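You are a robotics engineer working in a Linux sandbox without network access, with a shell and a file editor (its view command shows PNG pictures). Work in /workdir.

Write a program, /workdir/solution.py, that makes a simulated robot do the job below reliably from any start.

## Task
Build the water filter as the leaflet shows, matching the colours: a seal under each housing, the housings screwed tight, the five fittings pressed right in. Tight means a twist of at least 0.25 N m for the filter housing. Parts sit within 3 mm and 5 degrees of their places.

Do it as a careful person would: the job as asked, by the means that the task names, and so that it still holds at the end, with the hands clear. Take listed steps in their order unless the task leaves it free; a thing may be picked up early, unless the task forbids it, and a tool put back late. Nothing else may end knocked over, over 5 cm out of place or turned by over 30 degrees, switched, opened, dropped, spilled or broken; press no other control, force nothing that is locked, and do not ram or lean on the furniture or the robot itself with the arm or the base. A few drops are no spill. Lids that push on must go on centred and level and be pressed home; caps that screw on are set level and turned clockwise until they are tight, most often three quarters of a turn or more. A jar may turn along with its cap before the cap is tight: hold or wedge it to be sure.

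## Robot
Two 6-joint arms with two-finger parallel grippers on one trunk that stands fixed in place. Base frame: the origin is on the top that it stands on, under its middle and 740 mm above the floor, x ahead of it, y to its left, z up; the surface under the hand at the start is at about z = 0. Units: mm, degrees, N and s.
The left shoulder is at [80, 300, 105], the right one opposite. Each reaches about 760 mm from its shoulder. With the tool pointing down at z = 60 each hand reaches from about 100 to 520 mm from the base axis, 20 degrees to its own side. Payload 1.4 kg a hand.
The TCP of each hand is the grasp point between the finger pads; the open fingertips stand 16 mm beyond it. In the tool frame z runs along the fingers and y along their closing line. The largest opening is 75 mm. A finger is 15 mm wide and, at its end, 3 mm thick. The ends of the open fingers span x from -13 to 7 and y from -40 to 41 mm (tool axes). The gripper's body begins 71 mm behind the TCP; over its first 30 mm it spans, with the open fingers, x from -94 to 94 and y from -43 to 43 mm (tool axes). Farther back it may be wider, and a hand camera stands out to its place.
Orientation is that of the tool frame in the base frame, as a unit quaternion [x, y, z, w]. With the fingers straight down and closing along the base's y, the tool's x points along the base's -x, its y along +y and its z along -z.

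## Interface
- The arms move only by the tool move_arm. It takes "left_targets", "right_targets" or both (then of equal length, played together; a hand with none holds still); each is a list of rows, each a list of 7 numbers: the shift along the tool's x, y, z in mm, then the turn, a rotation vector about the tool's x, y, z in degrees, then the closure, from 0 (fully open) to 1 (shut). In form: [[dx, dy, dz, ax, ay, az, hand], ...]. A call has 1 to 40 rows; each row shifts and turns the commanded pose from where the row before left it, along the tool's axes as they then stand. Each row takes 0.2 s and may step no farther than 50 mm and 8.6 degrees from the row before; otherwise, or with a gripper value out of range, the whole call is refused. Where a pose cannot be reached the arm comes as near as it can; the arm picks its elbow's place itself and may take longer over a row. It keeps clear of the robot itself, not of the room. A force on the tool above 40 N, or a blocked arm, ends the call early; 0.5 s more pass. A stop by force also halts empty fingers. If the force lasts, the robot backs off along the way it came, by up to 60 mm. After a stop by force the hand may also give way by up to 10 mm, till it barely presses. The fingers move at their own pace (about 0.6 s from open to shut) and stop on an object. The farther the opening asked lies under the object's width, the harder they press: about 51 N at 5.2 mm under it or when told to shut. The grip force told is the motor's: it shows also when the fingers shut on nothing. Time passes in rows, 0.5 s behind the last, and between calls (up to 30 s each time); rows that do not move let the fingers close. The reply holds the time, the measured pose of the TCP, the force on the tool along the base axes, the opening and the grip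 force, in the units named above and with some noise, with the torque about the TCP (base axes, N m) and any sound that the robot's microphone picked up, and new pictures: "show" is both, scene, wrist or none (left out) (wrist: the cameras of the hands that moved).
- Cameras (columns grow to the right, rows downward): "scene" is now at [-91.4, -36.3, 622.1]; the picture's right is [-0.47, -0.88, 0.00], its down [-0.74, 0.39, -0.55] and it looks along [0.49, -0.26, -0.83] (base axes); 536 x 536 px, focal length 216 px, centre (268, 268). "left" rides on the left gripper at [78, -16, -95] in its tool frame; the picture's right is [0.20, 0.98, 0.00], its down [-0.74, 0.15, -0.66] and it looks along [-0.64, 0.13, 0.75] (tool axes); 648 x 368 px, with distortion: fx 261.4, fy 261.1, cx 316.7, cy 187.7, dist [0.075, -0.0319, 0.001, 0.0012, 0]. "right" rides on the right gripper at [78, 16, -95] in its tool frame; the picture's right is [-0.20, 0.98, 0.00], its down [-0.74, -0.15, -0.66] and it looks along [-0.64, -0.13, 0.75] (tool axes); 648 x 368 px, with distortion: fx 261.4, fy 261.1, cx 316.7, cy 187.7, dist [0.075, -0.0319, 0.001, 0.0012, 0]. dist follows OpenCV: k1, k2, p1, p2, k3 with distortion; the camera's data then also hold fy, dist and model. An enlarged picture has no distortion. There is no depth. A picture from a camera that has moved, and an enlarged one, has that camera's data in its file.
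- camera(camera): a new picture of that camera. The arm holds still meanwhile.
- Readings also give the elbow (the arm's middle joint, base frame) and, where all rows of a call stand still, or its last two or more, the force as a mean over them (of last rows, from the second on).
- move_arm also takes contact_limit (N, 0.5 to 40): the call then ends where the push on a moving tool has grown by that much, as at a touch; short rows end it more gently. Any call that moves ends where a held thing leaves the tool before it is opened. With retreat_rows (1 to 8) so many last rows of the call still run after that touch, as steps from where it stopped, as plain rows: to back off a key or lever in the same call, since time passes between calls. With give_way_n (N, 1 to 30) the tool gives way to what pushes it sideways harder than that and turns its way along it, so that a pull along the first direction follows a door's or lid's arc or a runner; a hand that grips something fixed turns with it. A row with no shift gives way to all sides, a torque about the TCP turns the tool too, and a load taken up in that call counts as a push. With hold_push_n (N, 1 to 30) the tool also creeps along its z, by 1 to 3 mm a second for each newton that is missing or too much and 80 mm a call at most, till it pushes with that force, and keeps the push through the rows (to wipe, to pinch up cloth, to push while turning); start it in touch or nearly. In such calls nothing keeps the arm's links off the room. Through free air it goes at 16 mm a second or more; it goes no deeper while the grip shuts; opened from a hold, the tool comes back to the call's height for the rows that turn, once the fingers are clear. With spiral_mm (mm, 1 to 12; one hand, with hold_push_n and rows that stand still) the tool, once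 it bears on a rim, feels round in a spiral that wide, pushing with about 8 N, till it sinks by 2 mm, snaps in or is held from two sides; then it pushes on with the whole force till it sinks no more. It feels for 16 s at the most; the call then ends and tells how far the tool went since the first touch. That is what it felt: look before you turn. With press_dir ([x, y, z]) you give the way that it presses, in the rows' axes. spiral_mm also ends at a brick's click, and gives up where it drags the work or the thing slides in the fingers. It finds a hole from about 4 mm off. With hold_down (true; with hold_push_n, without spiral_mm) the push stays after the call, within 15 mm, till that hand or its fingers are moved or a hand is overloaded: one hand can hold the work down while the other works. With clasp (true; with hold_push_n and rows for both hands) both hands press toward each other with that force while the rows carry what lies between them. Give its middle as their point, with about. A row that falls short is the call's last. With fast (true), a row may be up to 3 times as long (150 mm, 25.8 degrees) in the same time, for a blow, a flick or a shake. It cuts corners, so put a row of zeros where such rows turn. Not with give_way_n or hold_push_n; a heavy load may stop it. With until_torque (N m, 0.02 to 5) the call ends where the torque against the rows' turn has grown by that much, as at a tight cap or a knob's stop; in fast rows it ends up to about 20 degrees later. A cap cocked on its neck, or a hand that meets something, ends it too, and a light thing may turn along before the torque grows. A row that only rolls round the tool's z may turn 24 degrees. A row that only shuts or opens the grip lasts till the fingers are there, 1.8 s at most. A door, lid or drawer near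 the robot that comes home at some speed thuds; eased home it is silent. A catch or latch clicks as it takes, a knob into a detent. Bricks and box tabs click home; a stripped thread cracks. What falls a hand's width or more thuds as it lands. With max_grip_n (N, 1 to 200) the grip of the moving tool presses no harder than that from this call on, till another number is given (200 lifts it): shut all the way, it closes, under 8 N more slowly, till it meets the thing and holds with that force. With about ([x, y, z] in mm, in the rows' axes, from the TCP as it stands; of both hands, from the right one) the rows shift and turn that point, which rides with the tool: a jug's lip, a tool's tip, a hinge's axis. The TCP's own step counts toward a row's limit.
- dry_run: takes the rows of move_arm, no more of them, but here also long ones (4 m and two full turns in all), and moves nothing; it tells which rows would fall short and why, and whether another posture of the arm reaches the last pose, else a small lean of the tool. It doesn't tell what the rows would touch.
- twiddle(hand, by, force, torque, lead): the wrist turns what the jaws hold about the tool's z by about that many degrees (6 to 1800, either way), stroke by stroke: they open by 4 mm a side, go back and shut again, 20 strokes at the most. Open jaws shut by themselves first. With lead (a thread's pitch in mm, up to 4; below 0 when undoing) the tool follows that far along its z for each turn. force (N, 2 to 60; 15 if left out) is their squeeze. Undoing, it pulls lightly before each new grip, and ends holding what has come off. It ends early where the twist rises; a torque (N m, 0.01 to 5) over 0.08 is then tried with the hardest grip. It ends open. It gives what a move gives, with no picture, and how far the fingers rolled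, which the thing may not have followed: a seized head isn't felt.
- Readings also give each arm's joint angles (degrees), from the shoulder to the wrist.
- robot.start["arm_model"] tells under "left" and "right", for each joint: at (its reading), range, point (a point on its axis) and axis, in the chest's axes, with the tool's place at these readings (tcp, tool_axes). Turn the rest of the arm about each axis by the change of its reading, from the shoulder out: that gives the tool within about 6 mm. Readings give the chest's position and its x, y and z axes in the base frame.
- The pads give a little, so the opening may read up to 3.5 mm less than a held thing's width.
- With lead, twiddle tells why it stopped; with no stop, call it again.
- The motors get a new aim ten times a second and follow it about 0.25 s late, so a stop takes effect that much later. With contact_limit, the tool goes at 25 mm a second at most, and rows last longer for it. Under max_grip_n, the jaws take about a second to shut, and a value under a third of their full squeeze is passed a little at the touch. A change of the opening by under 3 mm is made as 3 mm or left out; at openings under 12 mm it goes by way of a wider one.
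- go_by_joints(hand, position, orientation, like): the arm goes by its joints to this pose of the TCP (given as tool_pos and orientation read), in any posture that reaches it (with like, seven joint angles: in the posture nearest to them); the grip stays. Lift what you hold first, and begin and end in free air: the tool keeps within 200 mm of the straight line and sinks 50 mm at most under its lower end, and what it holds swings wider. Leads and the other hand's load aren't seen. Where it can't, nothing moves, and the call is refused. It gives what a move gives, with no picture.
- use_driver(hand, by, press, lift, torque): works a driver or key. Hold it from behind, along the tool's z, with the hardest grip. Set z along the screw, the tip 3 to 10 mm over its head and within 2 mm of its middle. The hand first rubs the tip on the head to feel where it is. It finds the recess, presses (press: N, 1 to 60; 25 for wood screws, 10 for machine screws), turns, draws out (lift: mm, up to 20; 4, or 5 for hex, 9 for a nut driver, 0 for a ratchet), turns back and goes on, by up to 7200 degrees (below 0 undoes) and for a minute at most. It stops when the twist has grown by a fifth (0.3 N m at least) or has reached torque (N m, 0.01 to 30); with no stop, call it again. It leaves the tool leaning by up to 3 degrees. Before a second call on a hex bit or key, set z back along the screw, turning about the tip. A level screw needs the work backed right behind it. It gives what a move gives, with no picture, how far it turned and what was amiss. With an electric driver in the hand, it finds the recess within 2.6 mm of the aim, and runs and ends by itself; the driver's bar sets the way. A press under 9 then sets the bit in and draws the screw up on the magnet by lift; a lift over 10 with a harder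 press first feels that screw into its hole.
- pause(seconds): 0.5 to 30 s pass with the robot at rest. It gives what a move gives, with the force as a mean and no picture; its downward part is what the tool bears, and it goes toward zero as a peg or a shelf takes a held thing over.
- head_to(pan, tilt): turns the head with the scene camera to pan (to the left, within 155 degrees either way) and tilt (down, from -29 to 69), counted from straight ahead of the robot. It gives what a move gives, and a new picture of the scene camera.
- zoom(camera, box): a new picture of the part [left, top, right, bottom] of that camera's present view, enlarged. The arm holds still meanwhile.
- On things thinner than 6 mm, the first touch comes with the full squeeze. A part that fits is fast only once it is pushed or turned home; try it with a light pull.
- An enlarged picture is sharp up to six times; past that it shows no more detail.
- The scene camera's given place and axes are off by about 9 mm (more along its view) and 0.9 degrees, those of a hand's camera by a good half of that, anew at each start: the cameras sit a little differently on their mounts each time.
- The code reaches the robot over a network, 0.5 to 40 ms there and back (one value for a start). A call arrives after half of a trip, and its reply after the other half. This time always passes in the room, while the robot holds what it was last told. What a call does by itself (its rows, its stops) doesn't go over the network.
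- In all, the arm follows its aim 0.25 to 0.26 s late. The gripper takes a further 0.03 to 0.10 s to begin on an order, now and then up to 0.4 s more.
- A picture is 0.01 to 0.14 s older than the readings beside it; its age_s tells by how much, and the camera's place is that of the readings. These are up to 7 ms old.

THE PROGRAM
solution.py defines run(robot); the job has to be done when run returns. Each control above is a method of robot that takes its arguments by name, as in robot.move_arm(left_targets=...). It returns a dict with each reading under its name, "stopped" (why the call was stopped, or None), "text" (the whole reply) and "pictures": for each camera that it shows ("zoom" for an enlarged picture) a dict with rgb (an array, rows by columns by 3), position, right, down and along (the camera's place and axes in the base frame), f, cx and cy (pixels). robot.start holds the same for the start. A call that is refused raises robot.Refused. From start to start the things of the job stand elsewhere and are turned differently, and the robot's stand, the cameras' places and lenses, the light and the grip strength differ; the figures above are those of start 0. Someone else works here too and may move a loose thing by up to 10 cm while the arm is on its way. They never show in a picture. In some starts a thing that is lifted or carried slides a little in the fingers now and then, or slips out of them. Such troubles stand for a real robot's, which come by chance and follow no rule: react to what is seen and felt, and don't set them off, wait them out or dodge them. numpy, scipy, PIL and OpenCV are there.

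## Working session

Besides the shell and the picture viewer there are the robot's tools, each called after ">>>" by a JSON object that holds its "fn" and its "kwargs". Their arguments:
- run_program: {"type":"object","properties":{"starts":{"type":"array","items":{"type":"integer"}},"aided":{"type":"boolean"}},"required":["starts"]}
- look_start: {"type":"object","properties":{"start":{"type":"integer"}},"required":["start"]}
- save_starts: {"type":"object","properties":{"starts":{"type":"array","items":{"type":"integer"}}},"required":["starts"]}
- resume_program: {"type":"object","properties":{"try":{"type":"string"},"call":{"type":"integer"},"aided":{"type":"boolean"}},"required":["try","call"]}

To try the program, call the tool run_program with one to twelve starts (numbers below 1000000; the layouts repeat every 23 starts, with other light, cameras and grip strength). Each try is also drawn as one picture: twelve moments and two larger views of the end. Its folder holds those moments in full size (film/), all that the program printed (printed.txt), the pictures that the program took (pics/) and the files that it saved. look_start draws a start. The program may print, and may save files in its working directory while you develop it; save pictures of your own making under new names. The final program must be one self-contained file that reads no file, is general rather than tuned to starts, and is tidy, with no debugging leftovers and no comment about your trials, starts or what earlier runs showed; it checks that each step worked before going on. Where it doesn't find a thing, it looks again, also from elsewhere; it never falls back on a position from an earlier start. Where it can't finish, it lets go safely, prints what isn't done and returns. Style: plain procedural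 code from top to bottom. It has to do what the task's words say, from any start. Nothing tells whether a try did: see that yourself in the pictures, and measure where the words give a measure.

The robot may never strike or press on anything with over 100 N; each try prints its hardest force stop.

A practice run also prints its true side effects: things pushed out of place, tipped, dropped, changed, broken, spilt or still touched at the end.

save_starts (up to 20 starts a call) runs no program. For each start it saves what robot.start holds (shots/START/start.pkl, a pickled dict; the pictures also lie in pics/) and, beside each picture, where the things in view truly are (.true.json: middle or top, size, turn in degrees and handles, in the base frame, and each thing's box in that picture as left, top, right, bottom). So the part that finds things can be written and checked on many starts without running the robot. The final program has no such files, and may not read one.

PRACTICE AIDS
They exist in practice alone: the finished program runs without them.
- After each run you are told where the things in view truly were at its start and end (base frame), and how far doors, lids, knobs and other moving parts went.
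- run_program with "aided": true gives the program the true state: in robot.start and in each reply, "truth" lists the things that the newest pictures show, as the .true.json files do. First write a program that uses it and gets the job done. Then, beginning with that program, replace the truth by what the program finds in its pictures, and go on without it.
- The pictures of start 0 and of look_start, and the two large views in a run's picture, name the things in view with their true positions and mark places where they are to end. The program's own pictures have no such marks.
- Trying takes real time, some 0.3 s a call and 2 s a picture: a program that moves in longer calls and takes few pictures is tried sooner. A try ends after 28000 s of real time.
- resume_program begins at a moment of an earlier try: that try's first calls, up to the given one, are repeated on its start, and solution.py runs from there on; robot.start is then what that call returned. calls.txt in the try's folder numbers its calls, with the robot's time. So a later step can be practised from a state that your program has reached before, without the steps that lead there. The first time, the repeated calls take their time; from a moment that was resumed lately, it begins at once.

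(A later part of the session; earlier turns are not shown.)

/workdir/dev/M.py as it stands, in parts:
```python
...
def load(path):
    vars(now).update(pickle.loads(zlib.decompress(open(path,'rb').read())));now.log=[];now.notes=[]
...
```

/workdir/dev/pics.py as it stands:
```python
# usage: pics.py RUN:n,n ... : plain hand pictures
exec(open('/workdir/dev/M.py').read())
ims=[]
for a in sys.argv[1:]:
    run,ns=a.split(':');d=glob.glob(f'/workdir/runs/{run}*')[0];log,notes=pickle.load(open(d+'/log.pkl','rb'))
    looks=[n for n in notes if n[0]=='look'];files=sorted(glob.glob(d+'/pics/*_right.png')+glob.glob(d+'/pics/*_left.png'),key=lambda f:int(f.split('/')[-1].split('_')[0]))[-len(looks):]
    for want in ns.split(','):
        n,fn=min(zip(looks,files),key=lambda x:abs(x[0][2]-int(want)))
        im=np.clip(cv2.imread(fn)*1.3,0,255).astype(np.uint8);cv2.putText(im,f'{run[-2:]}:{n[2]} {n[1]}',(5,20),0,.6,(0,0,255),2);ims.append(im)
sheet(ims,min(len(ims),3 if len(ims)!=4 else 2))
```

```bash
cd /workdir && echo 86; grep -n "STOP\|Setback\|   at " runs/059_start86/trace.txt | cut -c1-330 | head -24; echo 94; awk '/SEAT.*spout/{f=1} /done spout/{f=0} f' runs/059_start94/trace.txt | cut -c1-150 | grep -v "  held\|  push\|  off" | head -50
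```

```text
86
57:STOP 79  [-0.2  0.5  2.1] [-24.2   4.1  26.   56.8   1.4 -57.9] [-0.4  0.   1.5 -1.3 -0.4 -0.7]
58:Setback: the right arm was stopped in row 5 (right hand): the held thing left the tool
59:   at 79 ['insert', 'drive', 'send']
572:STOP 924 , 123.8, 42.6]
576:Setback: the right arm could not reach a place
577:   at 925 ['insert', 'drive', 'send']
583:STOP 938 8, 126.4, 65.2]
587:Setback: the right arm could not reach a place
588:   at 939 ['complete', 'press', 'push_home', 'drive', 'send']
591:STOP 949 1, 127.3, 66.4]
595:Setback: the right arm could not reach a place
596:   at 950 ['complete', 'press', 'push_home', 'drive', 'send']
598:STOP 959 5, 126.8, 48.1]
602:Setback: the right arm could not reach a place
603:   at 960 ['complete', 'press', 'push_home', 'drive', 'send']
606:STOP 969 0, 127.6, 66.2]
610:Setback: the right arm could not reach a place
611:   at 970 ['complete', 'press', 'push_home', 'drive', 'send']
613:STOP 979 2, 128.0, 50.0]
617:Setback: the right arm could not reach a place
618:   at 980 ['complete', 'press', 'push_home', 'drive', 'send']
94
SEAT 840 spout 11.4 165
== 840 held spout cpu 247 t 1878
  BASE MOVED 845 0.66 [ 4.3 -1.5 -0.2  0.3 -0.4  0.2]
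  measured 857 0.71 base 0.45 [ -0.2  -0.2  -0.6   0.7   1.  164.2] False
  measured 859 0.71 base 0.74 [ -0.   -0.   -0.7   0.2  -0.1 163.7] True
== 859 mounted spout cpu 253 t 1923
  measured 860 0.70 base 0.74 [ -0.    0.   -0.8   0.1  -0.1 163.6] True
STROKE 860 6.1 right [-0.3  0.  -0.9] [ 78.6  -0.  112.8] [  0.  -77.4]
  measured 870 0.67 base 0.00 [-0.1  0.2 -0.6  0.6 -0.4 87.5] False
  measured 872 0.55 base 0.47 [-0.1  0.  -0.6  0.4 -0.  87.9] True
STROKE 872 9.5 right [ 0.6  0.  -0.8] [-18.6  -0.   30.2] [  0.  -39.3]
  measured 883 0.47 base 0.84 [-0.1  0.4  0.3  1.1 -0.2 47.9] False
  measured 885 0.61 base 0.71 [ 0.   0.1 -0.7  0.4 -0.2 57.9] True
STROKE 885 17.6 right [ 0.6  0.  -0.8] [-18.6  -0.   30.2] [ 0.  -9.7]
  measured 894 0.52 base 0.87 [-0.   0.5 -0.7  1.1 -0.9 59.5] False
  measured 896 0.58 base 0.85 [ 0.1  0.1 -2.2  0.  -0.4 56. ] True
STROKE 896 17.9 right [ 0.6  0.  -0.8] [-18.6  -0.   30.2] [ 0.  -9.4]
  measured 907 0.61 base 0.84 [ 0.   0.3 -0.8  0.8 -0.7 50.5] False
  measured 909 0.56 base 0.78 [-0.2  0.3 -1.4  1.1  0.1 50.3] True
STROKE 909 20.3 right [ 0.8  0.  -0.6] [-22.2  -0.   26.6] [ 0.  -8.4]
  measured 919 0.57 base 0.83 [ 0.1  0.4  0.2  0.9 -0.9 50.2] True
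  measured 921 0.54 base 0.69 [-0.   0.2 -0.6  0.7 -0.2 49.9] True
STROKE 921 20.1 right [ 0.8  0.  -0.6] [-22.2  -0.   26.6] [ 0.  -8.4]
  measured 931 0.64 base 0.84 [-0.   0.3  0.1  0.9 -0.5 50.1] True
STROKE 931 19.7 right [ 0.8  0.  -0.6] [-22.2  -0.   26.6] [ 0.  -8.4]
  measured 941 0.61 base 0.92 [ 0.   0.4  0.   0.9 -0.5 50.1] True
STROKE 941 19.7 right [ 0.8  0.  -0.6] [-22.2  -0.   26.6] [ 0.  -8.4]
  measured 951 0.44 base 0.81 [ 0.   0.1  0.1  0.  -0.4 82.7] False
  measured 953 0.64 base 0.78 [ 0.   0.2  0.1  0.5 -0.1 50.2] True
STROKE 953 19.7 right [ 0.8  0.  -0.6] [-22.2  -0.   26.6] [ 0.  -8.4]
  drift 954 [-0.8  2.5 -0.2  0.5 -0.6 -2.7]
Setback: the spout does not point the right way
   at 963 ['complete', 'align']
  measured 965 0.55 base 0.82 [ 0.2  0.1 -0.6  0.  -0.9 42. ] True
STROKE 965 24.7 right [ 1.   0.  -0.3] [-54.1   0.   17.5] [  0.  -16.9]
  measured 976 0.69 base 0.85 [-0.1  0.1  0.2  0.3 -0.  27. ] True
STROKE 976 10.5 right [ 0.6  0.  -0.8] [-18.6  -0.   30.2] [  0.  -18.1]
  measured 987 0.59 base 0.79 [ 0.3 -0.2 -1.1 -0.4 -0.8  9.9] False
  measured 989 0.62 base 0.68 [ 0.1 -0.2 -1.8 -0.4 -0.2  9.7] True
STROKE 989 3.7 right [-0.3  0.  -0.9] [ 11.    0.  137.4] [ 0.  -9.8]
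  measured 999 0.59 base 0.79 [ 0.3 -0.  -0.2 -0.1 -1.   1.4] True
```

```bash
cd /workdir && echo 96; awk '/PLAN.*spout/{f=1} /done spout/{f=0} f' runs/059_start96/trace.txt | cut -c1-150 | grep -v "  push" | head -60; echo 93; grep -n "base has moved" -B8 -A8 runs/059_start93/trace.txt | cut -c1-160
```

```text
96
PLAN 783 spout 9.4 right [ 143.  -382.6   35.2]   [ 0.3  0.  -1. ] [-14.5   0.   57.1] [-26.3   0.   -9.5]
  seen 786 spout 0.59 0.58 [ 144.6 -381.9   34.7] [ 1.6  0.7 -0.5] [-0.1 -0.   1. ] 1.3
PLAN 787 spout 16.7 right [ 144.6 -381.9   33.4]   [ 0.3  0.  -0.9] [-9.9  0.  35.3] [  0   0 -53]
  seen 791 spout 0.72 0.71 [ 144.9 -382.8   34.3] [ 0.3 -0.9  0.9] [-0. -0.  1.] 1.1
  at 794 [-0.8  0.4  0.3] [-0.5  1.2  1.6]
  grip 795 18.6 20 [-0.4 -0.   1.3] [0.8 1.1 2.4]
  held 798 0.70 [ 0.6 -0.1  0.5] 1.3 18.6
  drawn 798 4.5 0.92 [ 148.4 -381.9    0.6]
  held 799 0.69 [0.1 0.  0.1] 0.1 18.6
SEAT 799 spout 16.2 120
== 799 held spout cpu 193 t 1746
  held 801 0.64 [ 0.4 -0.8  2.9] 1.4 18.6
  off 801 base 0.48 [-1.3  0.5 -0.7] [-1.5  0.7 26.2] [ 0.1 -1.4] [-0.1  0.   0.9]
Setback: the spout has slid in the fingers
   at 801 ['insert']
  held 802 0.68 [-3.7 -0.9 -4. ] 9.8 18.6
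Setback: the spout has to be brought in anew
   at 803 ['complete', 'mount', 'bring']
  held 804 0.60 [-1.7 -0.6  0.2] 3.0 18.6
SEAT 805 spout 25.2 90
== 805 held spout cpu 197 t 1760
  held 807 0.65 [ 8.7  1.2 -9.3] 10.9 18.6
  off 807 base 0.59 [-1.3  0.1 -1.5] [-6.9  6.7 38.9] [ 7.4 -8.1] [4.3 0.8 0.1]
Setback: the spout has slid in the fingers
   at 807 ['insert']
  held 808 0.62 [ 0.9  0.8 -1. ] 0.2 18.6
Setback: the spout has to be brought in anew
   at 809 ['complete', 'mount', 'bring']
  held 810 0.73 [-2.8  2.  12.3] 4.4 18.6
SEAT 811 spout 26.6 105
== 811 held spout cpu 202 t 1769
  drift 812 [ 0.  -0.9  1.5 -1.  -0.1  0.1]
  held 815 0.73 [ 1.6 -3.  -2.4] 3.7 18.6
  off 815 base 0.47 [-0.7  0.5  0.5] [ 0.6 -3.3 29.2] [-2.9  2.5] [-2.7 -1.4 -1.5]
Setback: the spout has slid in the fingers
   at 815 ['insert']
  held 816 0.68 [ 0. -0.  0.] 0.1 18.6
Setback: the spout has to be brought in anew
   at 817 ['complete', 'mount', 'bring']
  held 818 0.69 [0.1 0.1 0.1] 0.3 18.6
SEAT 819 spout 36.2 75
== 819 held spout cpu 204 t 1778
  held 821 0.68 [0.  0.2 0.8] 0.5 18.6
  off 821 base 0.21 [0. 0. 0.] [-0.  -0.6 25.5] [ 0. -0.] [0.3 0.6 0.7]
  held 823 0.75 [-3.  -0.3 -2.1] 2.6 18.6
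  off 823 base 0.42 [-0.4 -0.1  0.2] [ 2.4 -5.5 18.7] [-1.   2.4] [ 3.   1.5 -1.3]
  held 828 0.76 [ 2.7 -0.   1.3] 1.8 18.6
  off 828 base 0.41 [ 0.4 -0.9 -0.5] [-3.8  3.4  9.9] [ 1.8 -2.3] [ 0.  -1.7 12.9]
  MISS 829 next [ 0.  -0.3  0. ] [-1.3  1.2  0. ]
  held 831 0.73 [1.5 0.4 1.2] 2.2 18.6
  off 831 base 0.45 [-0.4 -0.   0.3] [-1.4  0.8 19. ] [ 2.1 -1.6] [ 0.7 -0.7 -1.9]
  held 834 0.60 [-8.6  3.   1.6] 2.3 18.6
  off 834 base 0.47 [-1.9 -1.2 -3.7] [ 5.7 -6.5  8.7] [ 1.1 -2.9] [ 0.9 -2.  15.3]
Setback: a place is out of reach
   at 834 ['insert', 'line']
  held 835 0.55 [-4.7 -0.1  0.7] 1.3 18.6
Setback: the spout has to be brought in anew
   at 836 ['complete', 'mount', 'bring']
  held 837 0.53 [-1.3  0.1 -4.5] 4.4 18.6
  LAY 838 13.6 [400.2 154.8  11.2] [-0.7 -0.5  0.6]
93
515-  off 777 base 0.66 [ 0.2  0.5 -1.3] [0.3 0.  4.8] [-0.4 -0. ] [-0.2  0.6 12.5]
516-  push 778 16 False [-0.  -0.4 -2.9] [-2.1  2.9 21.5]
517-  push 779 20 True [-1.3 -0.1  0.4] [-1.4  1.  19. ]
518-  measured 783 0.75 base 0.72 [ 0.1  0.1  0.3  0.1 -0.4 60. ] False
519-  measured 786 0.71 base 0.68 [ 0.   0.1 -0.7  0.2 -0.2 59.6] True
520-== 786 mounted spout cpu 299 t 1805
521-  measured 787 0.69 base 0.65 [ 0.   0.1 -1.   0.2 -0.2 59.7] True
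522-STROKE 787 10.1 left [-0.9  0.  -0.3] [27.3  0.  17.9] [  0.  -42.9]
523:Setback: the base has moved
524-   at 791 ['complete', 'align', 'close_in']
525-  measured 792 0.47 base 0.49 [-0.2 -0.  -1.3  0.1  0.4 27. ] False
526-STROKE 792 3.3 right [-0.3  0.  -0.9] [ 11.    0.  137.4] [  0.  -27.1]
527-  measured 803 0.41 base 0.84 [-0.2 -0.2 -0.4 -0.1  0.8 38.9] True
528-  measured 806 0.74 base 0.88 [ 0.  -0.2 -0.3 -0.5  0.1 60.7] True
529-  measured 808 0.68 base 0.47 [-0.2 -0.3 -0.1 -0.4  0.7 61.2] True
530-STROKE 808 9.9 right [ 0.5  0.  -0.9] [-14.5  -0.   33.1] [  0.  -26.3]
531-  measured 819 0.62 base 0.72 [-0.1 -0.3 -0.6 -0.7  0.4 34.5] False
```

```bash
cd /workdir && sed -n 560,632p runs/059_start86/trace.txt | cut -c1-230 | grep -v "  held\|   at "; python - <<'E'
import pickle
log,notes=pickle.load(open('/workdir/runs/059_start86/log.pkl','rb'))
for n in (923,937): print(n, [l for l in log[n][2]['text'].split('\n') if 'reach' in l or 'right_joint' in l or 'right_ft' in l])
E
```

```text
  off 905 base 0.61 [-1.8 -2.6  0.9] [-1.5  0.8 24.9] [-0.3 -0.2] [0.5 2.2 2. ]
  off 909 base 0.53 [-5.1 -1.6 -2.9] [ 1.6  0.4 14.6] [-0.8  0.5] [-10.7   3.3  23. ]
  MISS 910 next [ 0. -1.  0.] [0.5 0.1 0. ]
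  off 912 base 0.55 [-1.1 -2.2  0.5] [-6.5 -1.3 18.8] [ 0.7 -0.1] [ 1.9  0.4 -1.3]
  off 916 base 0.55 [-5.  -1.6 -2.4] [ 1.6 -0.7 14.7] [-0.7 -0. ] [-8.3  5.  22. ]
  MISS 917 next [-0.7 -0.3  0. ] [1.1 0.3 0. ]
  off 919 base 0.65 [-1.5 -2.4 -0.3] [-5.8  2.2 20.7] [ 0.1 -0.5] [ 2.   0.  -1.4]
STOP 924 , 123.8, 42.6]
right_elbow: [-150.0, -291.0, 235.0]
right hand out of reach, approached as far as the arm can: row 15 (row 15: the arm would meet the robot's body; short by 5.0 mm and 1.0 degrees)
right joints allow a turn about the tool's z of: [20. [-5.7  1.9 13.6] [ -2.4 -58.9  66.5  55.2 -32.1  43.1] [-0.   1.8  3.5  2.2  1.7  0.5]
Setback: the right arm could not reach a place
  measured 929 0.47 base 0.47 [ 0.  -0.1  5.5  0.3 -0.1 47.1] True
== 929 mounted knob cpu 290 t 2082
PRESS 929 30.4 right [-0.6  0.  -0.8] [18.   0.  32.4]
  push 937 16 False [ 0.2 -3.6 -3.4] [-3.4  2.  22. ]
STOP 938 8, 126.4, 65.2]
right_elbow: [-108.2, -298.9, 291.1]
right hand out of reach, approached as far as the arm can: row 2 (row 2: the arm would meet the robot's body; short by 3.0 mm and 1.0 degrees)
right joints allow a turn about the tool's z of: [0.0, [-5.1  0.  23.1] [  0.9 -42.5  62.   63.7 -29.2  66.9] [1.1 2.9 5.4 2.9 7.1 1.9]
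Setback: the right arm could not reach a place
PRESS 941 37.0 right [-0.6  0.  -0.8] [18.   0.  32.4]
  push 948 16 False [ 1.7 -2.3 -2.7] [-3.5  1.2 22.1]
STOP 949 1, 127.3, 66.4]
right_elbow: [-106.0, -303.0, 292.0]
right hand out of reach, approached as far as the arm can: row 2 (row 2: the arm would meet the robot's body; short by 4.0 mm and 1.0 degrees)
right joints allow a turn about the tool's z of: [0.0, [-1.9  1.2 22.2] [ -0.  -44.   62.   63.8 -29.2  66.8] [-1.   0.8  5.2  2.8  8.1  0.4]
Setback: the right arm could not reach a place
PRESS 952 43.2 right [-0.7  0.  -0.7] [19.8  0.  30.8]
STOP 959 5, 126.8, 48.1]
right_elbow: [-145.0, -308.0, 243.0]
right hand out of reach, approached as far as the arm can: row 10 (row 10: the arm would meet the robot's body; short by 5.0 mm and 1.0 degrees)
right joints allow a turn about the tool's z of: [0. [-2.7  0.1 17.7] [  2.7 -56.2  67.   61.1 -30.1  49.3] [0.3 2.2 5.2 5.5 6.7 1.1]
Setback: the right arm could not reach a place
PRESS 962 48.7 right [-0.6  0.  -0.8] [18.   0.  32.4]
  push 968 16 False [-0.4 -3.6 -2.9] [-2.7  1.6 21.7]
STOP 969 0, 127.6, 66.2]
right_elbow: [-107.2, -301.9, 291.9]
right hand out of reach, approached as far as the arm can: row 2 (row 2: the arm would meet the robot's body; short by 4.0 mm and 1.0 degrees)
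right joints allow a turn about the tool's z of: [0.0, [-3.2  1.  22.8] [ -0.1 -42.3  61.7  63.7 -28.2  66.6] [-0.9  2.8  5.2  2.6  9.4  0.4]
Setback: the right arm could not reach a place
PRESS 972 55.0 right [-0.7  0.  -0.7] [19.8  0.  30.8]
STOP 979 2, 128.0, 50.0]
right_elbow: [-141.9, -313.9, 247.0]
right hand out of reach, approached as far as the arm can: row 10 (row 10: the arm would meet the robot's body; short by 6.0 mm and 1.0 degrees)
right joints allow a turn about the tool's z of: [0. [-6.7  0.  18.3] [  4.1 -55.4  66.6  61.3 -30.6  50.8] [0.1 1.9 5.  5.  7.6 0.7]
Setback: the right arm could not reach a place
PRESS 982 60.6 right [ 0.2  0.  -1. ] [-4.9  0.  38.6]
  push 988 16 False [-0.3  1.7 -1.8] [-1.3 -1.3 18.1]
  push 989 20 False [-0.8  2.2  1.4] [-2.   0.1 20.6]
  push 990 25 True [-1.4  1.9  2.2] [-2.3 -1.6 21.8]
  measured 994 0.60 base 0.78 [-0.  -0.   2.5 -0.   0.  52.2] True
== 994 done knob cpu 299 t 2212
  measured 995 0.00 base 0.00 [  0.   -0.   -0.    0.    0.  -40.2] False
  measured 998 0.82 base 0.85 [ 0.   0.   1.  -0.  -0.1 -1.8] True
== 998 done elbow cpu 301 t 2223
  measured 999 0.00 base 0.00 [  0.    0.   -0.   -0.   -0.  -39.4] False
  drift 1000 [ 0.   0.8 -1.8 -0.1 -0.2 -0.1]
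  travel 1002 9.1 [ 3.3 -6.4  0.1]
  measured 1003 0.66 base 0.73 [-0.  -0.  -1.6 -0.1 -0.   0.9] True
== 1003 done spout cpu 302 t 2230
923 ['right_ft_force: [-5.7, 1.9, 13.6]', 'right_joint angles: [-2.4, -60.6, 0.0, 152.9, 53.0, 123.8, 42.6]', "right hand out of reach, approached as far as the arm can: row 15 (row 15: the arm would meet the robot's body; short by 5.0 mm and 1.0 degrees)"]
937 ['right_ft_force: [-5.1, 0.0, 23.1]', 'right_joint angles: [-0.2, -45.3, 0.0, 146.5, 60.8, 126.4, 65.2]', "right hand out of reach, approached as far as the arm can: row 2 (row 2: the arm would meet the robot's body; short by 3.0 mm and 1.0 degrees)"]
```

```bash
cd /workdir && python dev/pics.py 059_start96:799,801,802,807,810,834
```

```text
(no output)
```

View /tmp/a.png

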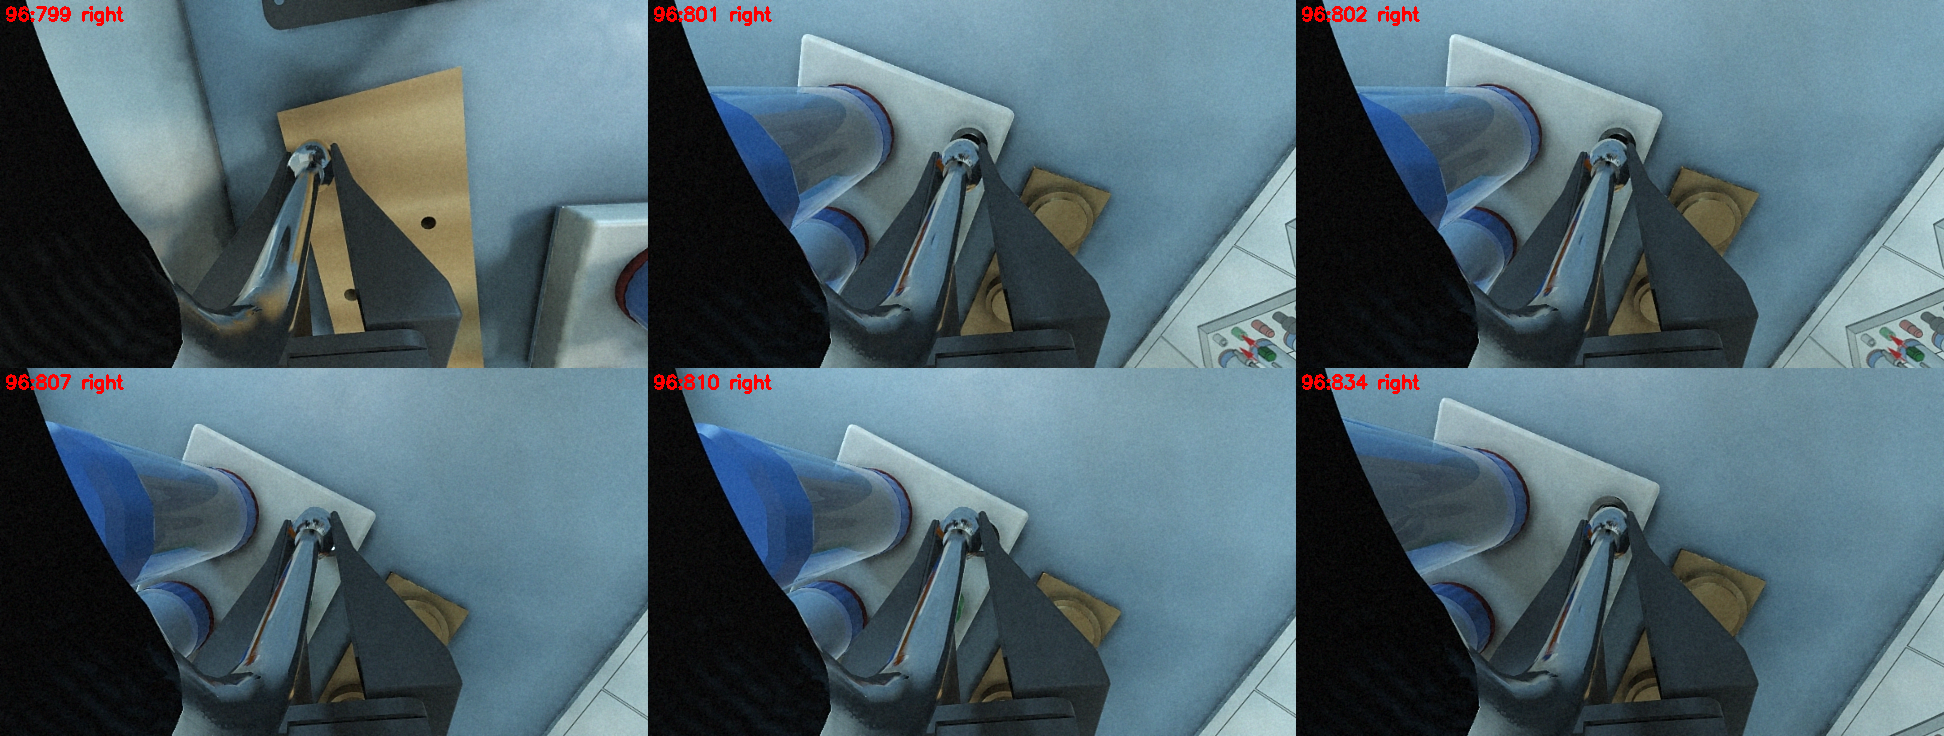

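```bash
cd /workdir && wc -l src/*.py && cat src/l_mounting.py
```

```text
   160 src/a_geometry.py
   204 src/b_shapes.py
   248 src/c_vision.py
    95 src/d_body.py
   140 src/e_paths.py
   219 src/f_motion.py
   250 src/g_survey.py
    99 src/h_calibrate.py
   274 src/i_grasps.py
   246 src/j_search.py
   173 src/k_handling.py
   291 src/l_mounting.py
    69 src/z_run.py
  2468 total


# ---------------------------------------------------------------- mounting things on the base

TIGHT = .34  # N m of twist beyond that of free turning
MISSES = np.mgrid[-5.6:5.7:.35, -5.6:5.7:.35, :1].reshape(3, -1).T  # where an opening may be, from where it appears to be
TURNING = dict(GRASPS, housing=np.array([
    SimpleNamespace(tool=G, width=width, opening=opening, cost=cost, back=np.zeros(3)) for height in (97, 88, 76)
    for G, width, opening, cost in across(56, (height,), (0,), spare=14, leans=range(-60, 61, 15), cost=(97 - height) / 20)]))
TURNING['spout'] = np.r_[  # by its neck, else by its body; the upright pipe slips in the fingers
    all_grasps('spout', [(shift(0, -36, 0) @ G, *rest) for G, *rest in across(9.4, (131,), (2,), (90, 270), 0, 24, range(-60, 61, 10))]),
    [SimpleNamespace(**dict(vars(grasp), cost=grasp.cost + (15 if grasp.width < 10 else 2))) for grasp in GRASPS['spout']]]


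def seat_for(kind, colour):
    """A thing's place on the base, with heights counted from there.

    turned counts a housing's steps of ten degrees.
    It is brought in at rise, meets the rim unless it is centred to within play, is in once it is below inside,
    and is lowered to short with the given push.
    """
    if kind in SOCKETS:
        pose, heights, push = SOCKETS[kind][0] @ shift(0, 0, SOCKET_TOP - 15), (24, 15, 8.3 if kind == 'spout' else 11, 1.5, 1.1), 9
    else:
        pose = NECKS[colour] @ shift(0, 0, DECK)
        heights, push = {'seal': ((28, 15, 21.5, 13, 1.6), 0), 'housing': ((104, 15, 13.2, 10, 1.6), 4)}.get(kind, ((32, 23, 12, 0, 2.4), 2))
    return SimpleNamespace(kind=kind, colour=colour, pose=pose, push=push, thing=None, hand=None,
                           sits=False, snapped=False, tight=False, turned=0, shoves=0,
                           **dict(zip(('rise', 'rim', 'inside', 'short', 'play'), heights)))


def offset_from(hand, seat):
    """Looks at the held thing over its seat; gives the seat's place and the thing's offset from it."""
    arm, p = now.arms[hand], observe(hand)
    require(p['held'], f'the {seat.kind} has slipped out')
    require(p['base seen'] or p['base shown'] < .2, 'the base is not to be seen')
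    place = (p['base'] @ seat.pose)[:3, 3]
    print('  off', len(now.log), f"base {p['base score']:.2f}", place - (now.base @ seat.pose)[:3, 3], (arm.tool @ arm.in_hand)[:3, 3] - place, (arm.tool @ arm.in_hand)[:2, 2] / DEG, arm.force)  #dbg
    return place, (arm.tool @ arm.in_hand)[:3, 3] - place


def push_home(hand, seat, tool, grasp):
    """Pushes the fitting that the hand holds harder and harder, till it snaps in; tells whether it got all the push there is."""
    arm, q, push = now.arms[hand], inverse(hand, tool)[0], 16
    while not seat.snapped and size(arm.force) < 35 and push < 56:
        if push > 30 and rate_pushes(hand, tool @ inv(grasp.tool), [grasp], push)[0] > 20:
            break
        seat.snapped = 'snap' in drive(hand, [q], 5, press=push, still=2)['text']
        print('  push', len(now.log), f'{push:.0f}', seat.snapped, (inv(tool) @ now.arms[hand].tool)[:3, 3], now.arms[hand].force)  #dbg
        push += min(4.5, 36.5 - size(arm.force))
    firm = size(arm.force) > 33
    drive(hand, [q], 12, press=1)
    return firm


def slide(kind, before, after):
    """How far the hand has to move to make up for a change of a thing's pose in it; a round thing's spin does not count."""
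    points, spins = np.array([(0, 0, 0), (0, 0, -60)]), turn(2, np.arange(-60, 61, 2) * DEG * SHAPES[kind]['round'])
    return min(size(apply(after @ spin @ inv(before), points) - points).max() for spin in spins)


def insert(hand, seat, spin):
    """Lowers the held thing into its seat, trying other spots as long as it meets the rim."""
    arm, fitting = now.arms[hand], seat.kind in SOCKETS
    odds, aim, drift, rims = (1 + (size(MISSES) / 3.5) ** 2) ** -3, np.zeros(3), np.zeros(3), []
    catches = np.exp(-(size(MISSES[:, None] - MISSES) / seat.play) ** 4)

    def tool_at(height):
        facing = arm.tool @ arm.in_hand if SHAPES[seat.kind]['round'] else now.base @ seat.pose @ spin
        return shift(*place + aim - drift + height * UP) @ turn(2, np.arctan2(facing[1, 0], facing[0, 0])) @ inv(arm.in_hand)

    planned = arm.in_hand
    place, off = offset_from(hand, seat)
    require(slide(seat.kind, planned, arm.in_hand) < 9, f'the {seat.kind} has slid in the fingers')
    if seat.kind == 'housing':
        pinpoint(hand, tool_at(seat.rise), tool_at(seat.rise - 12), arm.in_hand[:3, 3], 2)
        drive(hand, line(hand, tool_at(78)), 8, still=2)
        require(short_of(hand, tool_at(78)) < 10, 'the housing has caught on the cartridge')
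    for _ in range(14 if fitting else 4 if seat.kind == 'seal' else 7):
        drive(hand, line(hand, tool_at(seat.rim + 8)), 10, still=2)
        place, off = offset_from(hand, seat)
        pinpoint(hand, tool_at(seat.rim + 4), tool_at(seat.rim - 6), arm.in_hand[:3, 3], seat.play * .6)
        path = line(hand, tool_at(seat.short - 1))
        seat.snapped = 'snap' in drive(hand, [*path, path[-1]], 5, press=[0] * len(path) + [seat.push], still=2)['text']
        place, off = offset_from(hand, seat)
        sunk = off[2] < seat.inside and not (fitting and rims and (place + off)[2] > np.median(rims) - 3.5)
        if seat.snapped or sunk and size(off[:2]) < (2 if seat.kind == 'seal' else 5):
            break
        require(off[2] < seat.rim + 7, f'something is in the way of the {seat.kind}')
        rims.append((place + off)[2])
        drive(hand, line(hand, tool_at(seat.rim + 3)), 10)
        ray = place + off - (arm.tool @ arm.eye)[:3, 3]
        for spot, weight in ((off, .75), (aim, .4)):
            odds *= 1 - weight * np.exp(-(size(MISSES - spot * [1, 1, 0]) / seat.play) ** 4)
        odds *= np.exp(-(size(MISSES + ray * [1, 1, 0] * np.clip(seat.rim - off[2], -2, 2) / ray[2]) / 4) ** 2)
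        aim, drift = MISSES[(catches @ odds).argmax()], np.clip(drift + .35 * (off - aim) * [1, 1, 0], -4, 4)
        print('  MISS', len(now.log), 'next', aim, drift)  #dbg
    else:
        require(seat.kind == 'seal', f'the {seat.kind} does not go in')
    aim, drift = np.zeros((2, 3)) if fitting else (aim, drift)
    if fitting and rate_pushes(hand, arm.tool @ arm.in_hand, [present_grasp(hand)])[0] < 8:
        push_home(hand, seat, tool_at(0), present_grasp(hand))
    elif seat.push:
        drive(hand, line(hand, tool_at(off[2] + 1))[-1:], 12)


def measure(seat):
    """The seated thing's pose from its seat, as the hand's camera shows it from here or else from nearby; None if it is not seen."""
    thing, play = seat.thing, .3 if seat.kind in SOCKETS else 1
    facing, found = levelled(inv(now.base) @ thing.pose)[:3, :3], None
    for view in range(4):
        if view:
            seat.hand = stand_off(seat.hand, thing)
        p = observe(seat.hand, thing)
        T = p['base'] @ seat.pose
        T[:3, :3] = T[:3, :3] @ facing
        yaws = [0] if SHAPES[thing.kind]['round'] else range(-40 - 40 * view, 41 + 40 * view, 10)
        guesses = [raised(T, height) @ turn(2, yaw * DEG) for height in (0, 6, 12) for yaw in yaws]
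        fits = [settle(thing.kind, S, p, [4, 2.5, 1.5, 1], (play, play, 4, 1, 1, 20)) for S in guesses]
        if thing.kind == 'seal':
            fits += [(score - .1, S) for score, S in hung_seals(p, p['base'] @ NECKS[seat.colour])]
        score, S = best_first(fits)[0]
        now.notes.append(('fit', len(now.log), thing.kind, inv(p['pose']) @ S, score))  #dbg
        print('  measured', len(now.log), f"{score:.2f} base {p['base score']:.2f}", untwist(inv(p['base'] @ seat.pose) @ S) * [1, 1, 1, 57, 57, 57], tells_turn(thing, p['pose']))  #dbg
        if score > .45 and p['base seen']:
            found = inv(p['base'] @ seat.pose) @ S
            thing.pose = now.base @ seat.pose @ shift(0, 0, found[2, 3]) @ turn(2, untwist(levelled(found))[5])
            if tells_turn(thing, p['pose']):
                break
    return found


def holder():
    return next((hand for hand, arm in now.arms.items() if arm.held), None)


def still_outside(hand, seat):
    """Whether the hand still holds the thing and has not got it into its seat."""
    arm, p = now.arms[hand], observe(hand)
    off = (arm.tool @ arm.in_hand - p['base'] @ seat.pose)[:3, 3]
    return p['held'] and not seat.snapped and (off[2] > seat.inside or size(off[:2]) > 8)


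def bring(seat):
    """Brings a thing to its seat, by way of the table where it has to be gripped anew, and lets go of it there."""
    for _ in range(5):
        plan = None if holder() else fetch(seat.kind, seat)
        hand = holder()
        arm = now.arms[hand]
        cost = rate_seats(hand, arm.held, seat, [present_grasp(hand)])[:, 0]
        if arm.doubts < 2 and cost.min() < (40 if plan is None or plan.place is None else 2):
            break
        lay_down(hand, seat)
    require(arm.held, f'the {seat.kind} cannot be brought to its place')
    spin = SPINS[cost.argmin()]
    print('SEAT', len(now.log), seat.kind, f'{cost.min():.1f}', cost.argmin() * 15)  #dbg
    checkpoint('held ' + seat.kind)  #dbg
    arm.doubts += 1
    travel(hand, inverse(hand, raised(now.base @ seat.pose @ spin, seat.rise + 4) @ inv(arm.in_hand))[0])
    if arm.opening < arm.width - 3:
        check_hold(hand)
    if not attempt(insert, hand, seat, spin) and still_outside(hand, seat):
        arm.held.trouble[hand] += 1.5
        drive(hand, line(hand, raised(arm.tool, max(5, seat.rise + seat.pose[2, 3] - (arm.tool @ arm.in_hand)[2, 3]))), 10)
        require(False, f'the {seat.kind} has to be brought in anew')
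    arm.held.seat, seat.thing, seat.hand = seat, arm.held, hand
    let_go(hand)


def unseat(seat, complaint):
    """Takes a thing that turns out not to be in its seat for a loose one again."""
    thing = seat.thing
    thing.seat = seat.thing = None
    seat.sits, seat.turned, seat.shoves = False, 0, 0
    relocate(seat.hand, thing)
    require(False, complaint)


def mount(seat):
    """Puts a thing in its seat and checks how it sits."""
    if not seat.thing:
        bring(seat)
    found = measure(seat)
    height = found[2, 3] if found is not None else 0 if seat.kind in SOCKETS else np.inf
    if not seat.snapped and height > {'housing': 13.3, 'spout': 11}.get(seat.kind, 13 if seat.kind in SOCKETS else 3):
        unseat(seat, f'the {seat.kind} does not sit right')
    seat.sits = True
    checkpoint('mounted ' + seat.kind)  #dbg


def plan_stroke(thing, angles):
    """The hand and grasp that can best turn a seated thing, and through which of the angles."""
    grasps, best = TURNING[thing.kind], (np.inf,)
    for hand in hands():
        cost = rate_holds(hand, thing, thing.pose @ turn(2, angles), grasps, 0)
        for first in range(36 if thing.kind == 'housing' else 1):
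            total = (np.maximum.accumulate(cost[first:])[1:] / 2 + [grasp.cost for grasp in grasps] + thing.trouble[hand]
                     + 2.5 * angles[-1] / (angles[first + 1:, None] - angles[first]))
            last, g = np.unravel_index(total.argmin(), total.shape)
            best = min(best, (total.min(), hand, grasps[g], angles[first:first + last + 2]), key=lambda plan: plan[0])
    require(len(best) > 1, f'the {thing.kind} cannot be turned')
    print('STROKE', len(now.log), f'{best[0]:.1f}', best[1], inv(best[2].tool)[:3, 2], inv(best[2].tool)[:3, 3], best[3][[0, -1]] / DEG)  #dbg
    return best[1:]


def close_in(hand, thing, grasp, angles):
    """Brings the open fingers round a seated thing; gives the postures that turn it through the angles."""
    tools = thing.pose @ turn(2, angles) @ grasp.tool
    path = np.array(way_out(hand, inverse(hand, tools[0])[0], hand_balls(hand, grasp.opening), obstacles(hand)))
    was = now.base @ thing.seat.pose
    travel(hand, path[-1], grasp.opening)
    drive(hand, path[-1:], 8)
    correction = shift(*(observe(hand)['base'] @ thing.seat.pose - was)[:3, 3])
    require(size(correction[:3, 3]) < 9, 'the base has moved')
    drive(hand, inverse(hand, correction @ forward(hand, path[::-1]))[0], 9, still=2)
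    return inverse(hand, correction @ tools)[0]


def tighten(seat):
    """Screws a housing down, stroke by stroke, till the twist rises, and checks that it has come down."""
    thing = seat.thing
    hand, grasp, angles = plan_stroke(thing, -10 * DEG * np.arange(61))
    arm, stroke, seat.hand = now.arms[hand], close_in(hand, thing, grasp, angles), hand
    felt, squeeze, limit, at = [.06] * 3, 26, seat.turned + 200, 0
    while felt[-1] < np.median(felt) + TIGHT and seat.turned < limit:
        if at == 0:
            grip(hand, 0, squeeze)
            require(abs(arm.opening - grasp.width) < 6, 'the fingers missed the housing')
        some = stroke[at + 1:at + (4 if seat.turned < 75 else 2)]
        drive(hand, some, 15, press=squeeze / 6, max_grip_n=squeeze)
        at, seat.turned = at + len(some), seat.turned + len(some)
        felt.append(arm.torque[2])
        print('  turn', len(now.log), seat.turned, (inv(forward(hand, some[-1])) @ arm.tool)[:3, 3], arm.force, (arm.torque * 100).round(), arm.opening)  #dbg
        if felt[-1] > np.median(felt) + TIGHT / 2:
            squeeze = min(squeeze + 10, 56)
        if at == len(stroke) - 1 and felt[-1] < np.median(felt) + TIGHT:
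            drive(hand, some[-1:], 15, still=0)
            grip(hand, grasp.opening)
            drive(hand, stroke[::-1], 28, still=2)
            at = 0
    drive(hand, stroke[at:at + 1], 15, still=0)
    grip(hand, grasp.opening)
    withdraw(hand)
    found = measure(seat)
    require(seat.turned < limit and (found is None or found[2, 3] < 8), 'the housing is not tight')
    seat.tight = True


def press(seat):
    """Grips a fitting anew that has not snapped into its socket yet, and pushes it home."""
    thing, options = seat.thing, []
    poses, grasps = spun(thing.kind, thing.pose), GRASPS[thing.kind]
    for hand in hands():
        cost = rate_holds(hand, thing, poses, grasps, 0) + rate_pushes(hand, poses, grasps) + [grasp.cost for grasp in grasps]
        options.append((cost.min() + thing.trouble[hand], hand, *np.unravel_index(cost.argmin(), cost.shape)))
    cost, hand, spin, g = min(options)
    print('PRESS', len(now.log), f'{cost:.1f}', hand, inv(grasps[g].tool)[:3, 2], inv(grasps[g].tool)[:3, 3])  #dbg
    require(cost < np.inf, f'the {thing.kind} cannot be pressed')
    thing.trouble[hand] += 4
    seat.hand = hand
    q = close_in(hand, thing, grasps[g], np.array([spin * 15 * DEG]))[0]
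    grip(hand, 0, 55)
    gripped = now.arms[hand].opening > 3
    firm = gripped and push_home(hand, seat, raised(forward(hand, q), (now.base @ seat.pose - thing.pose)[2, 3]), grasps[g])
    grip(hand, grasps[g].opening)
    withdraw(hand)
    found = measure(seat)
    if found is None and not seat.snapped and (seat.shoves or not gripped):
        unseat(seat, f'the {thing.kind} is not in its socket')
    seat.shoves += firm
    require(seat.snapped or seat.shoves > 1 and found is not None and found[2, 3] < 1.5, f'the {thing.kind} is not pressed home')
    seat.snapped = True


def align(seat):
    """Turns a fitting in its socket till it points as the leaflet shows."""
    thing = seat.thing
    for _ in range(9):
        found = measure(seat)
        require(found is not None, f'the {thing.kind} is not to be seen')
        angle = -untwist(found)[5]
        if abs(angle) < 2.2 * DEG:
            return
        seat.hand, grasp, angles = plan_stroke(thing, np.linspace(0, angle, 2 + int(abs(angle) / (10 * DEG))))
        stroke = close_in(seat.hand, thing, grasp, angles)
        grip(seat.hand, 0)
        drive(seat.hand, stroke, 8, press=1, still=2)
        thing.pose = thing.pose @ turn(2, angles[-1])
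        grip(seat.hand, grasp.opening)
        withdraw(seat.hand)
    require(False, f'the {thing.kind} does not point the right way')
```

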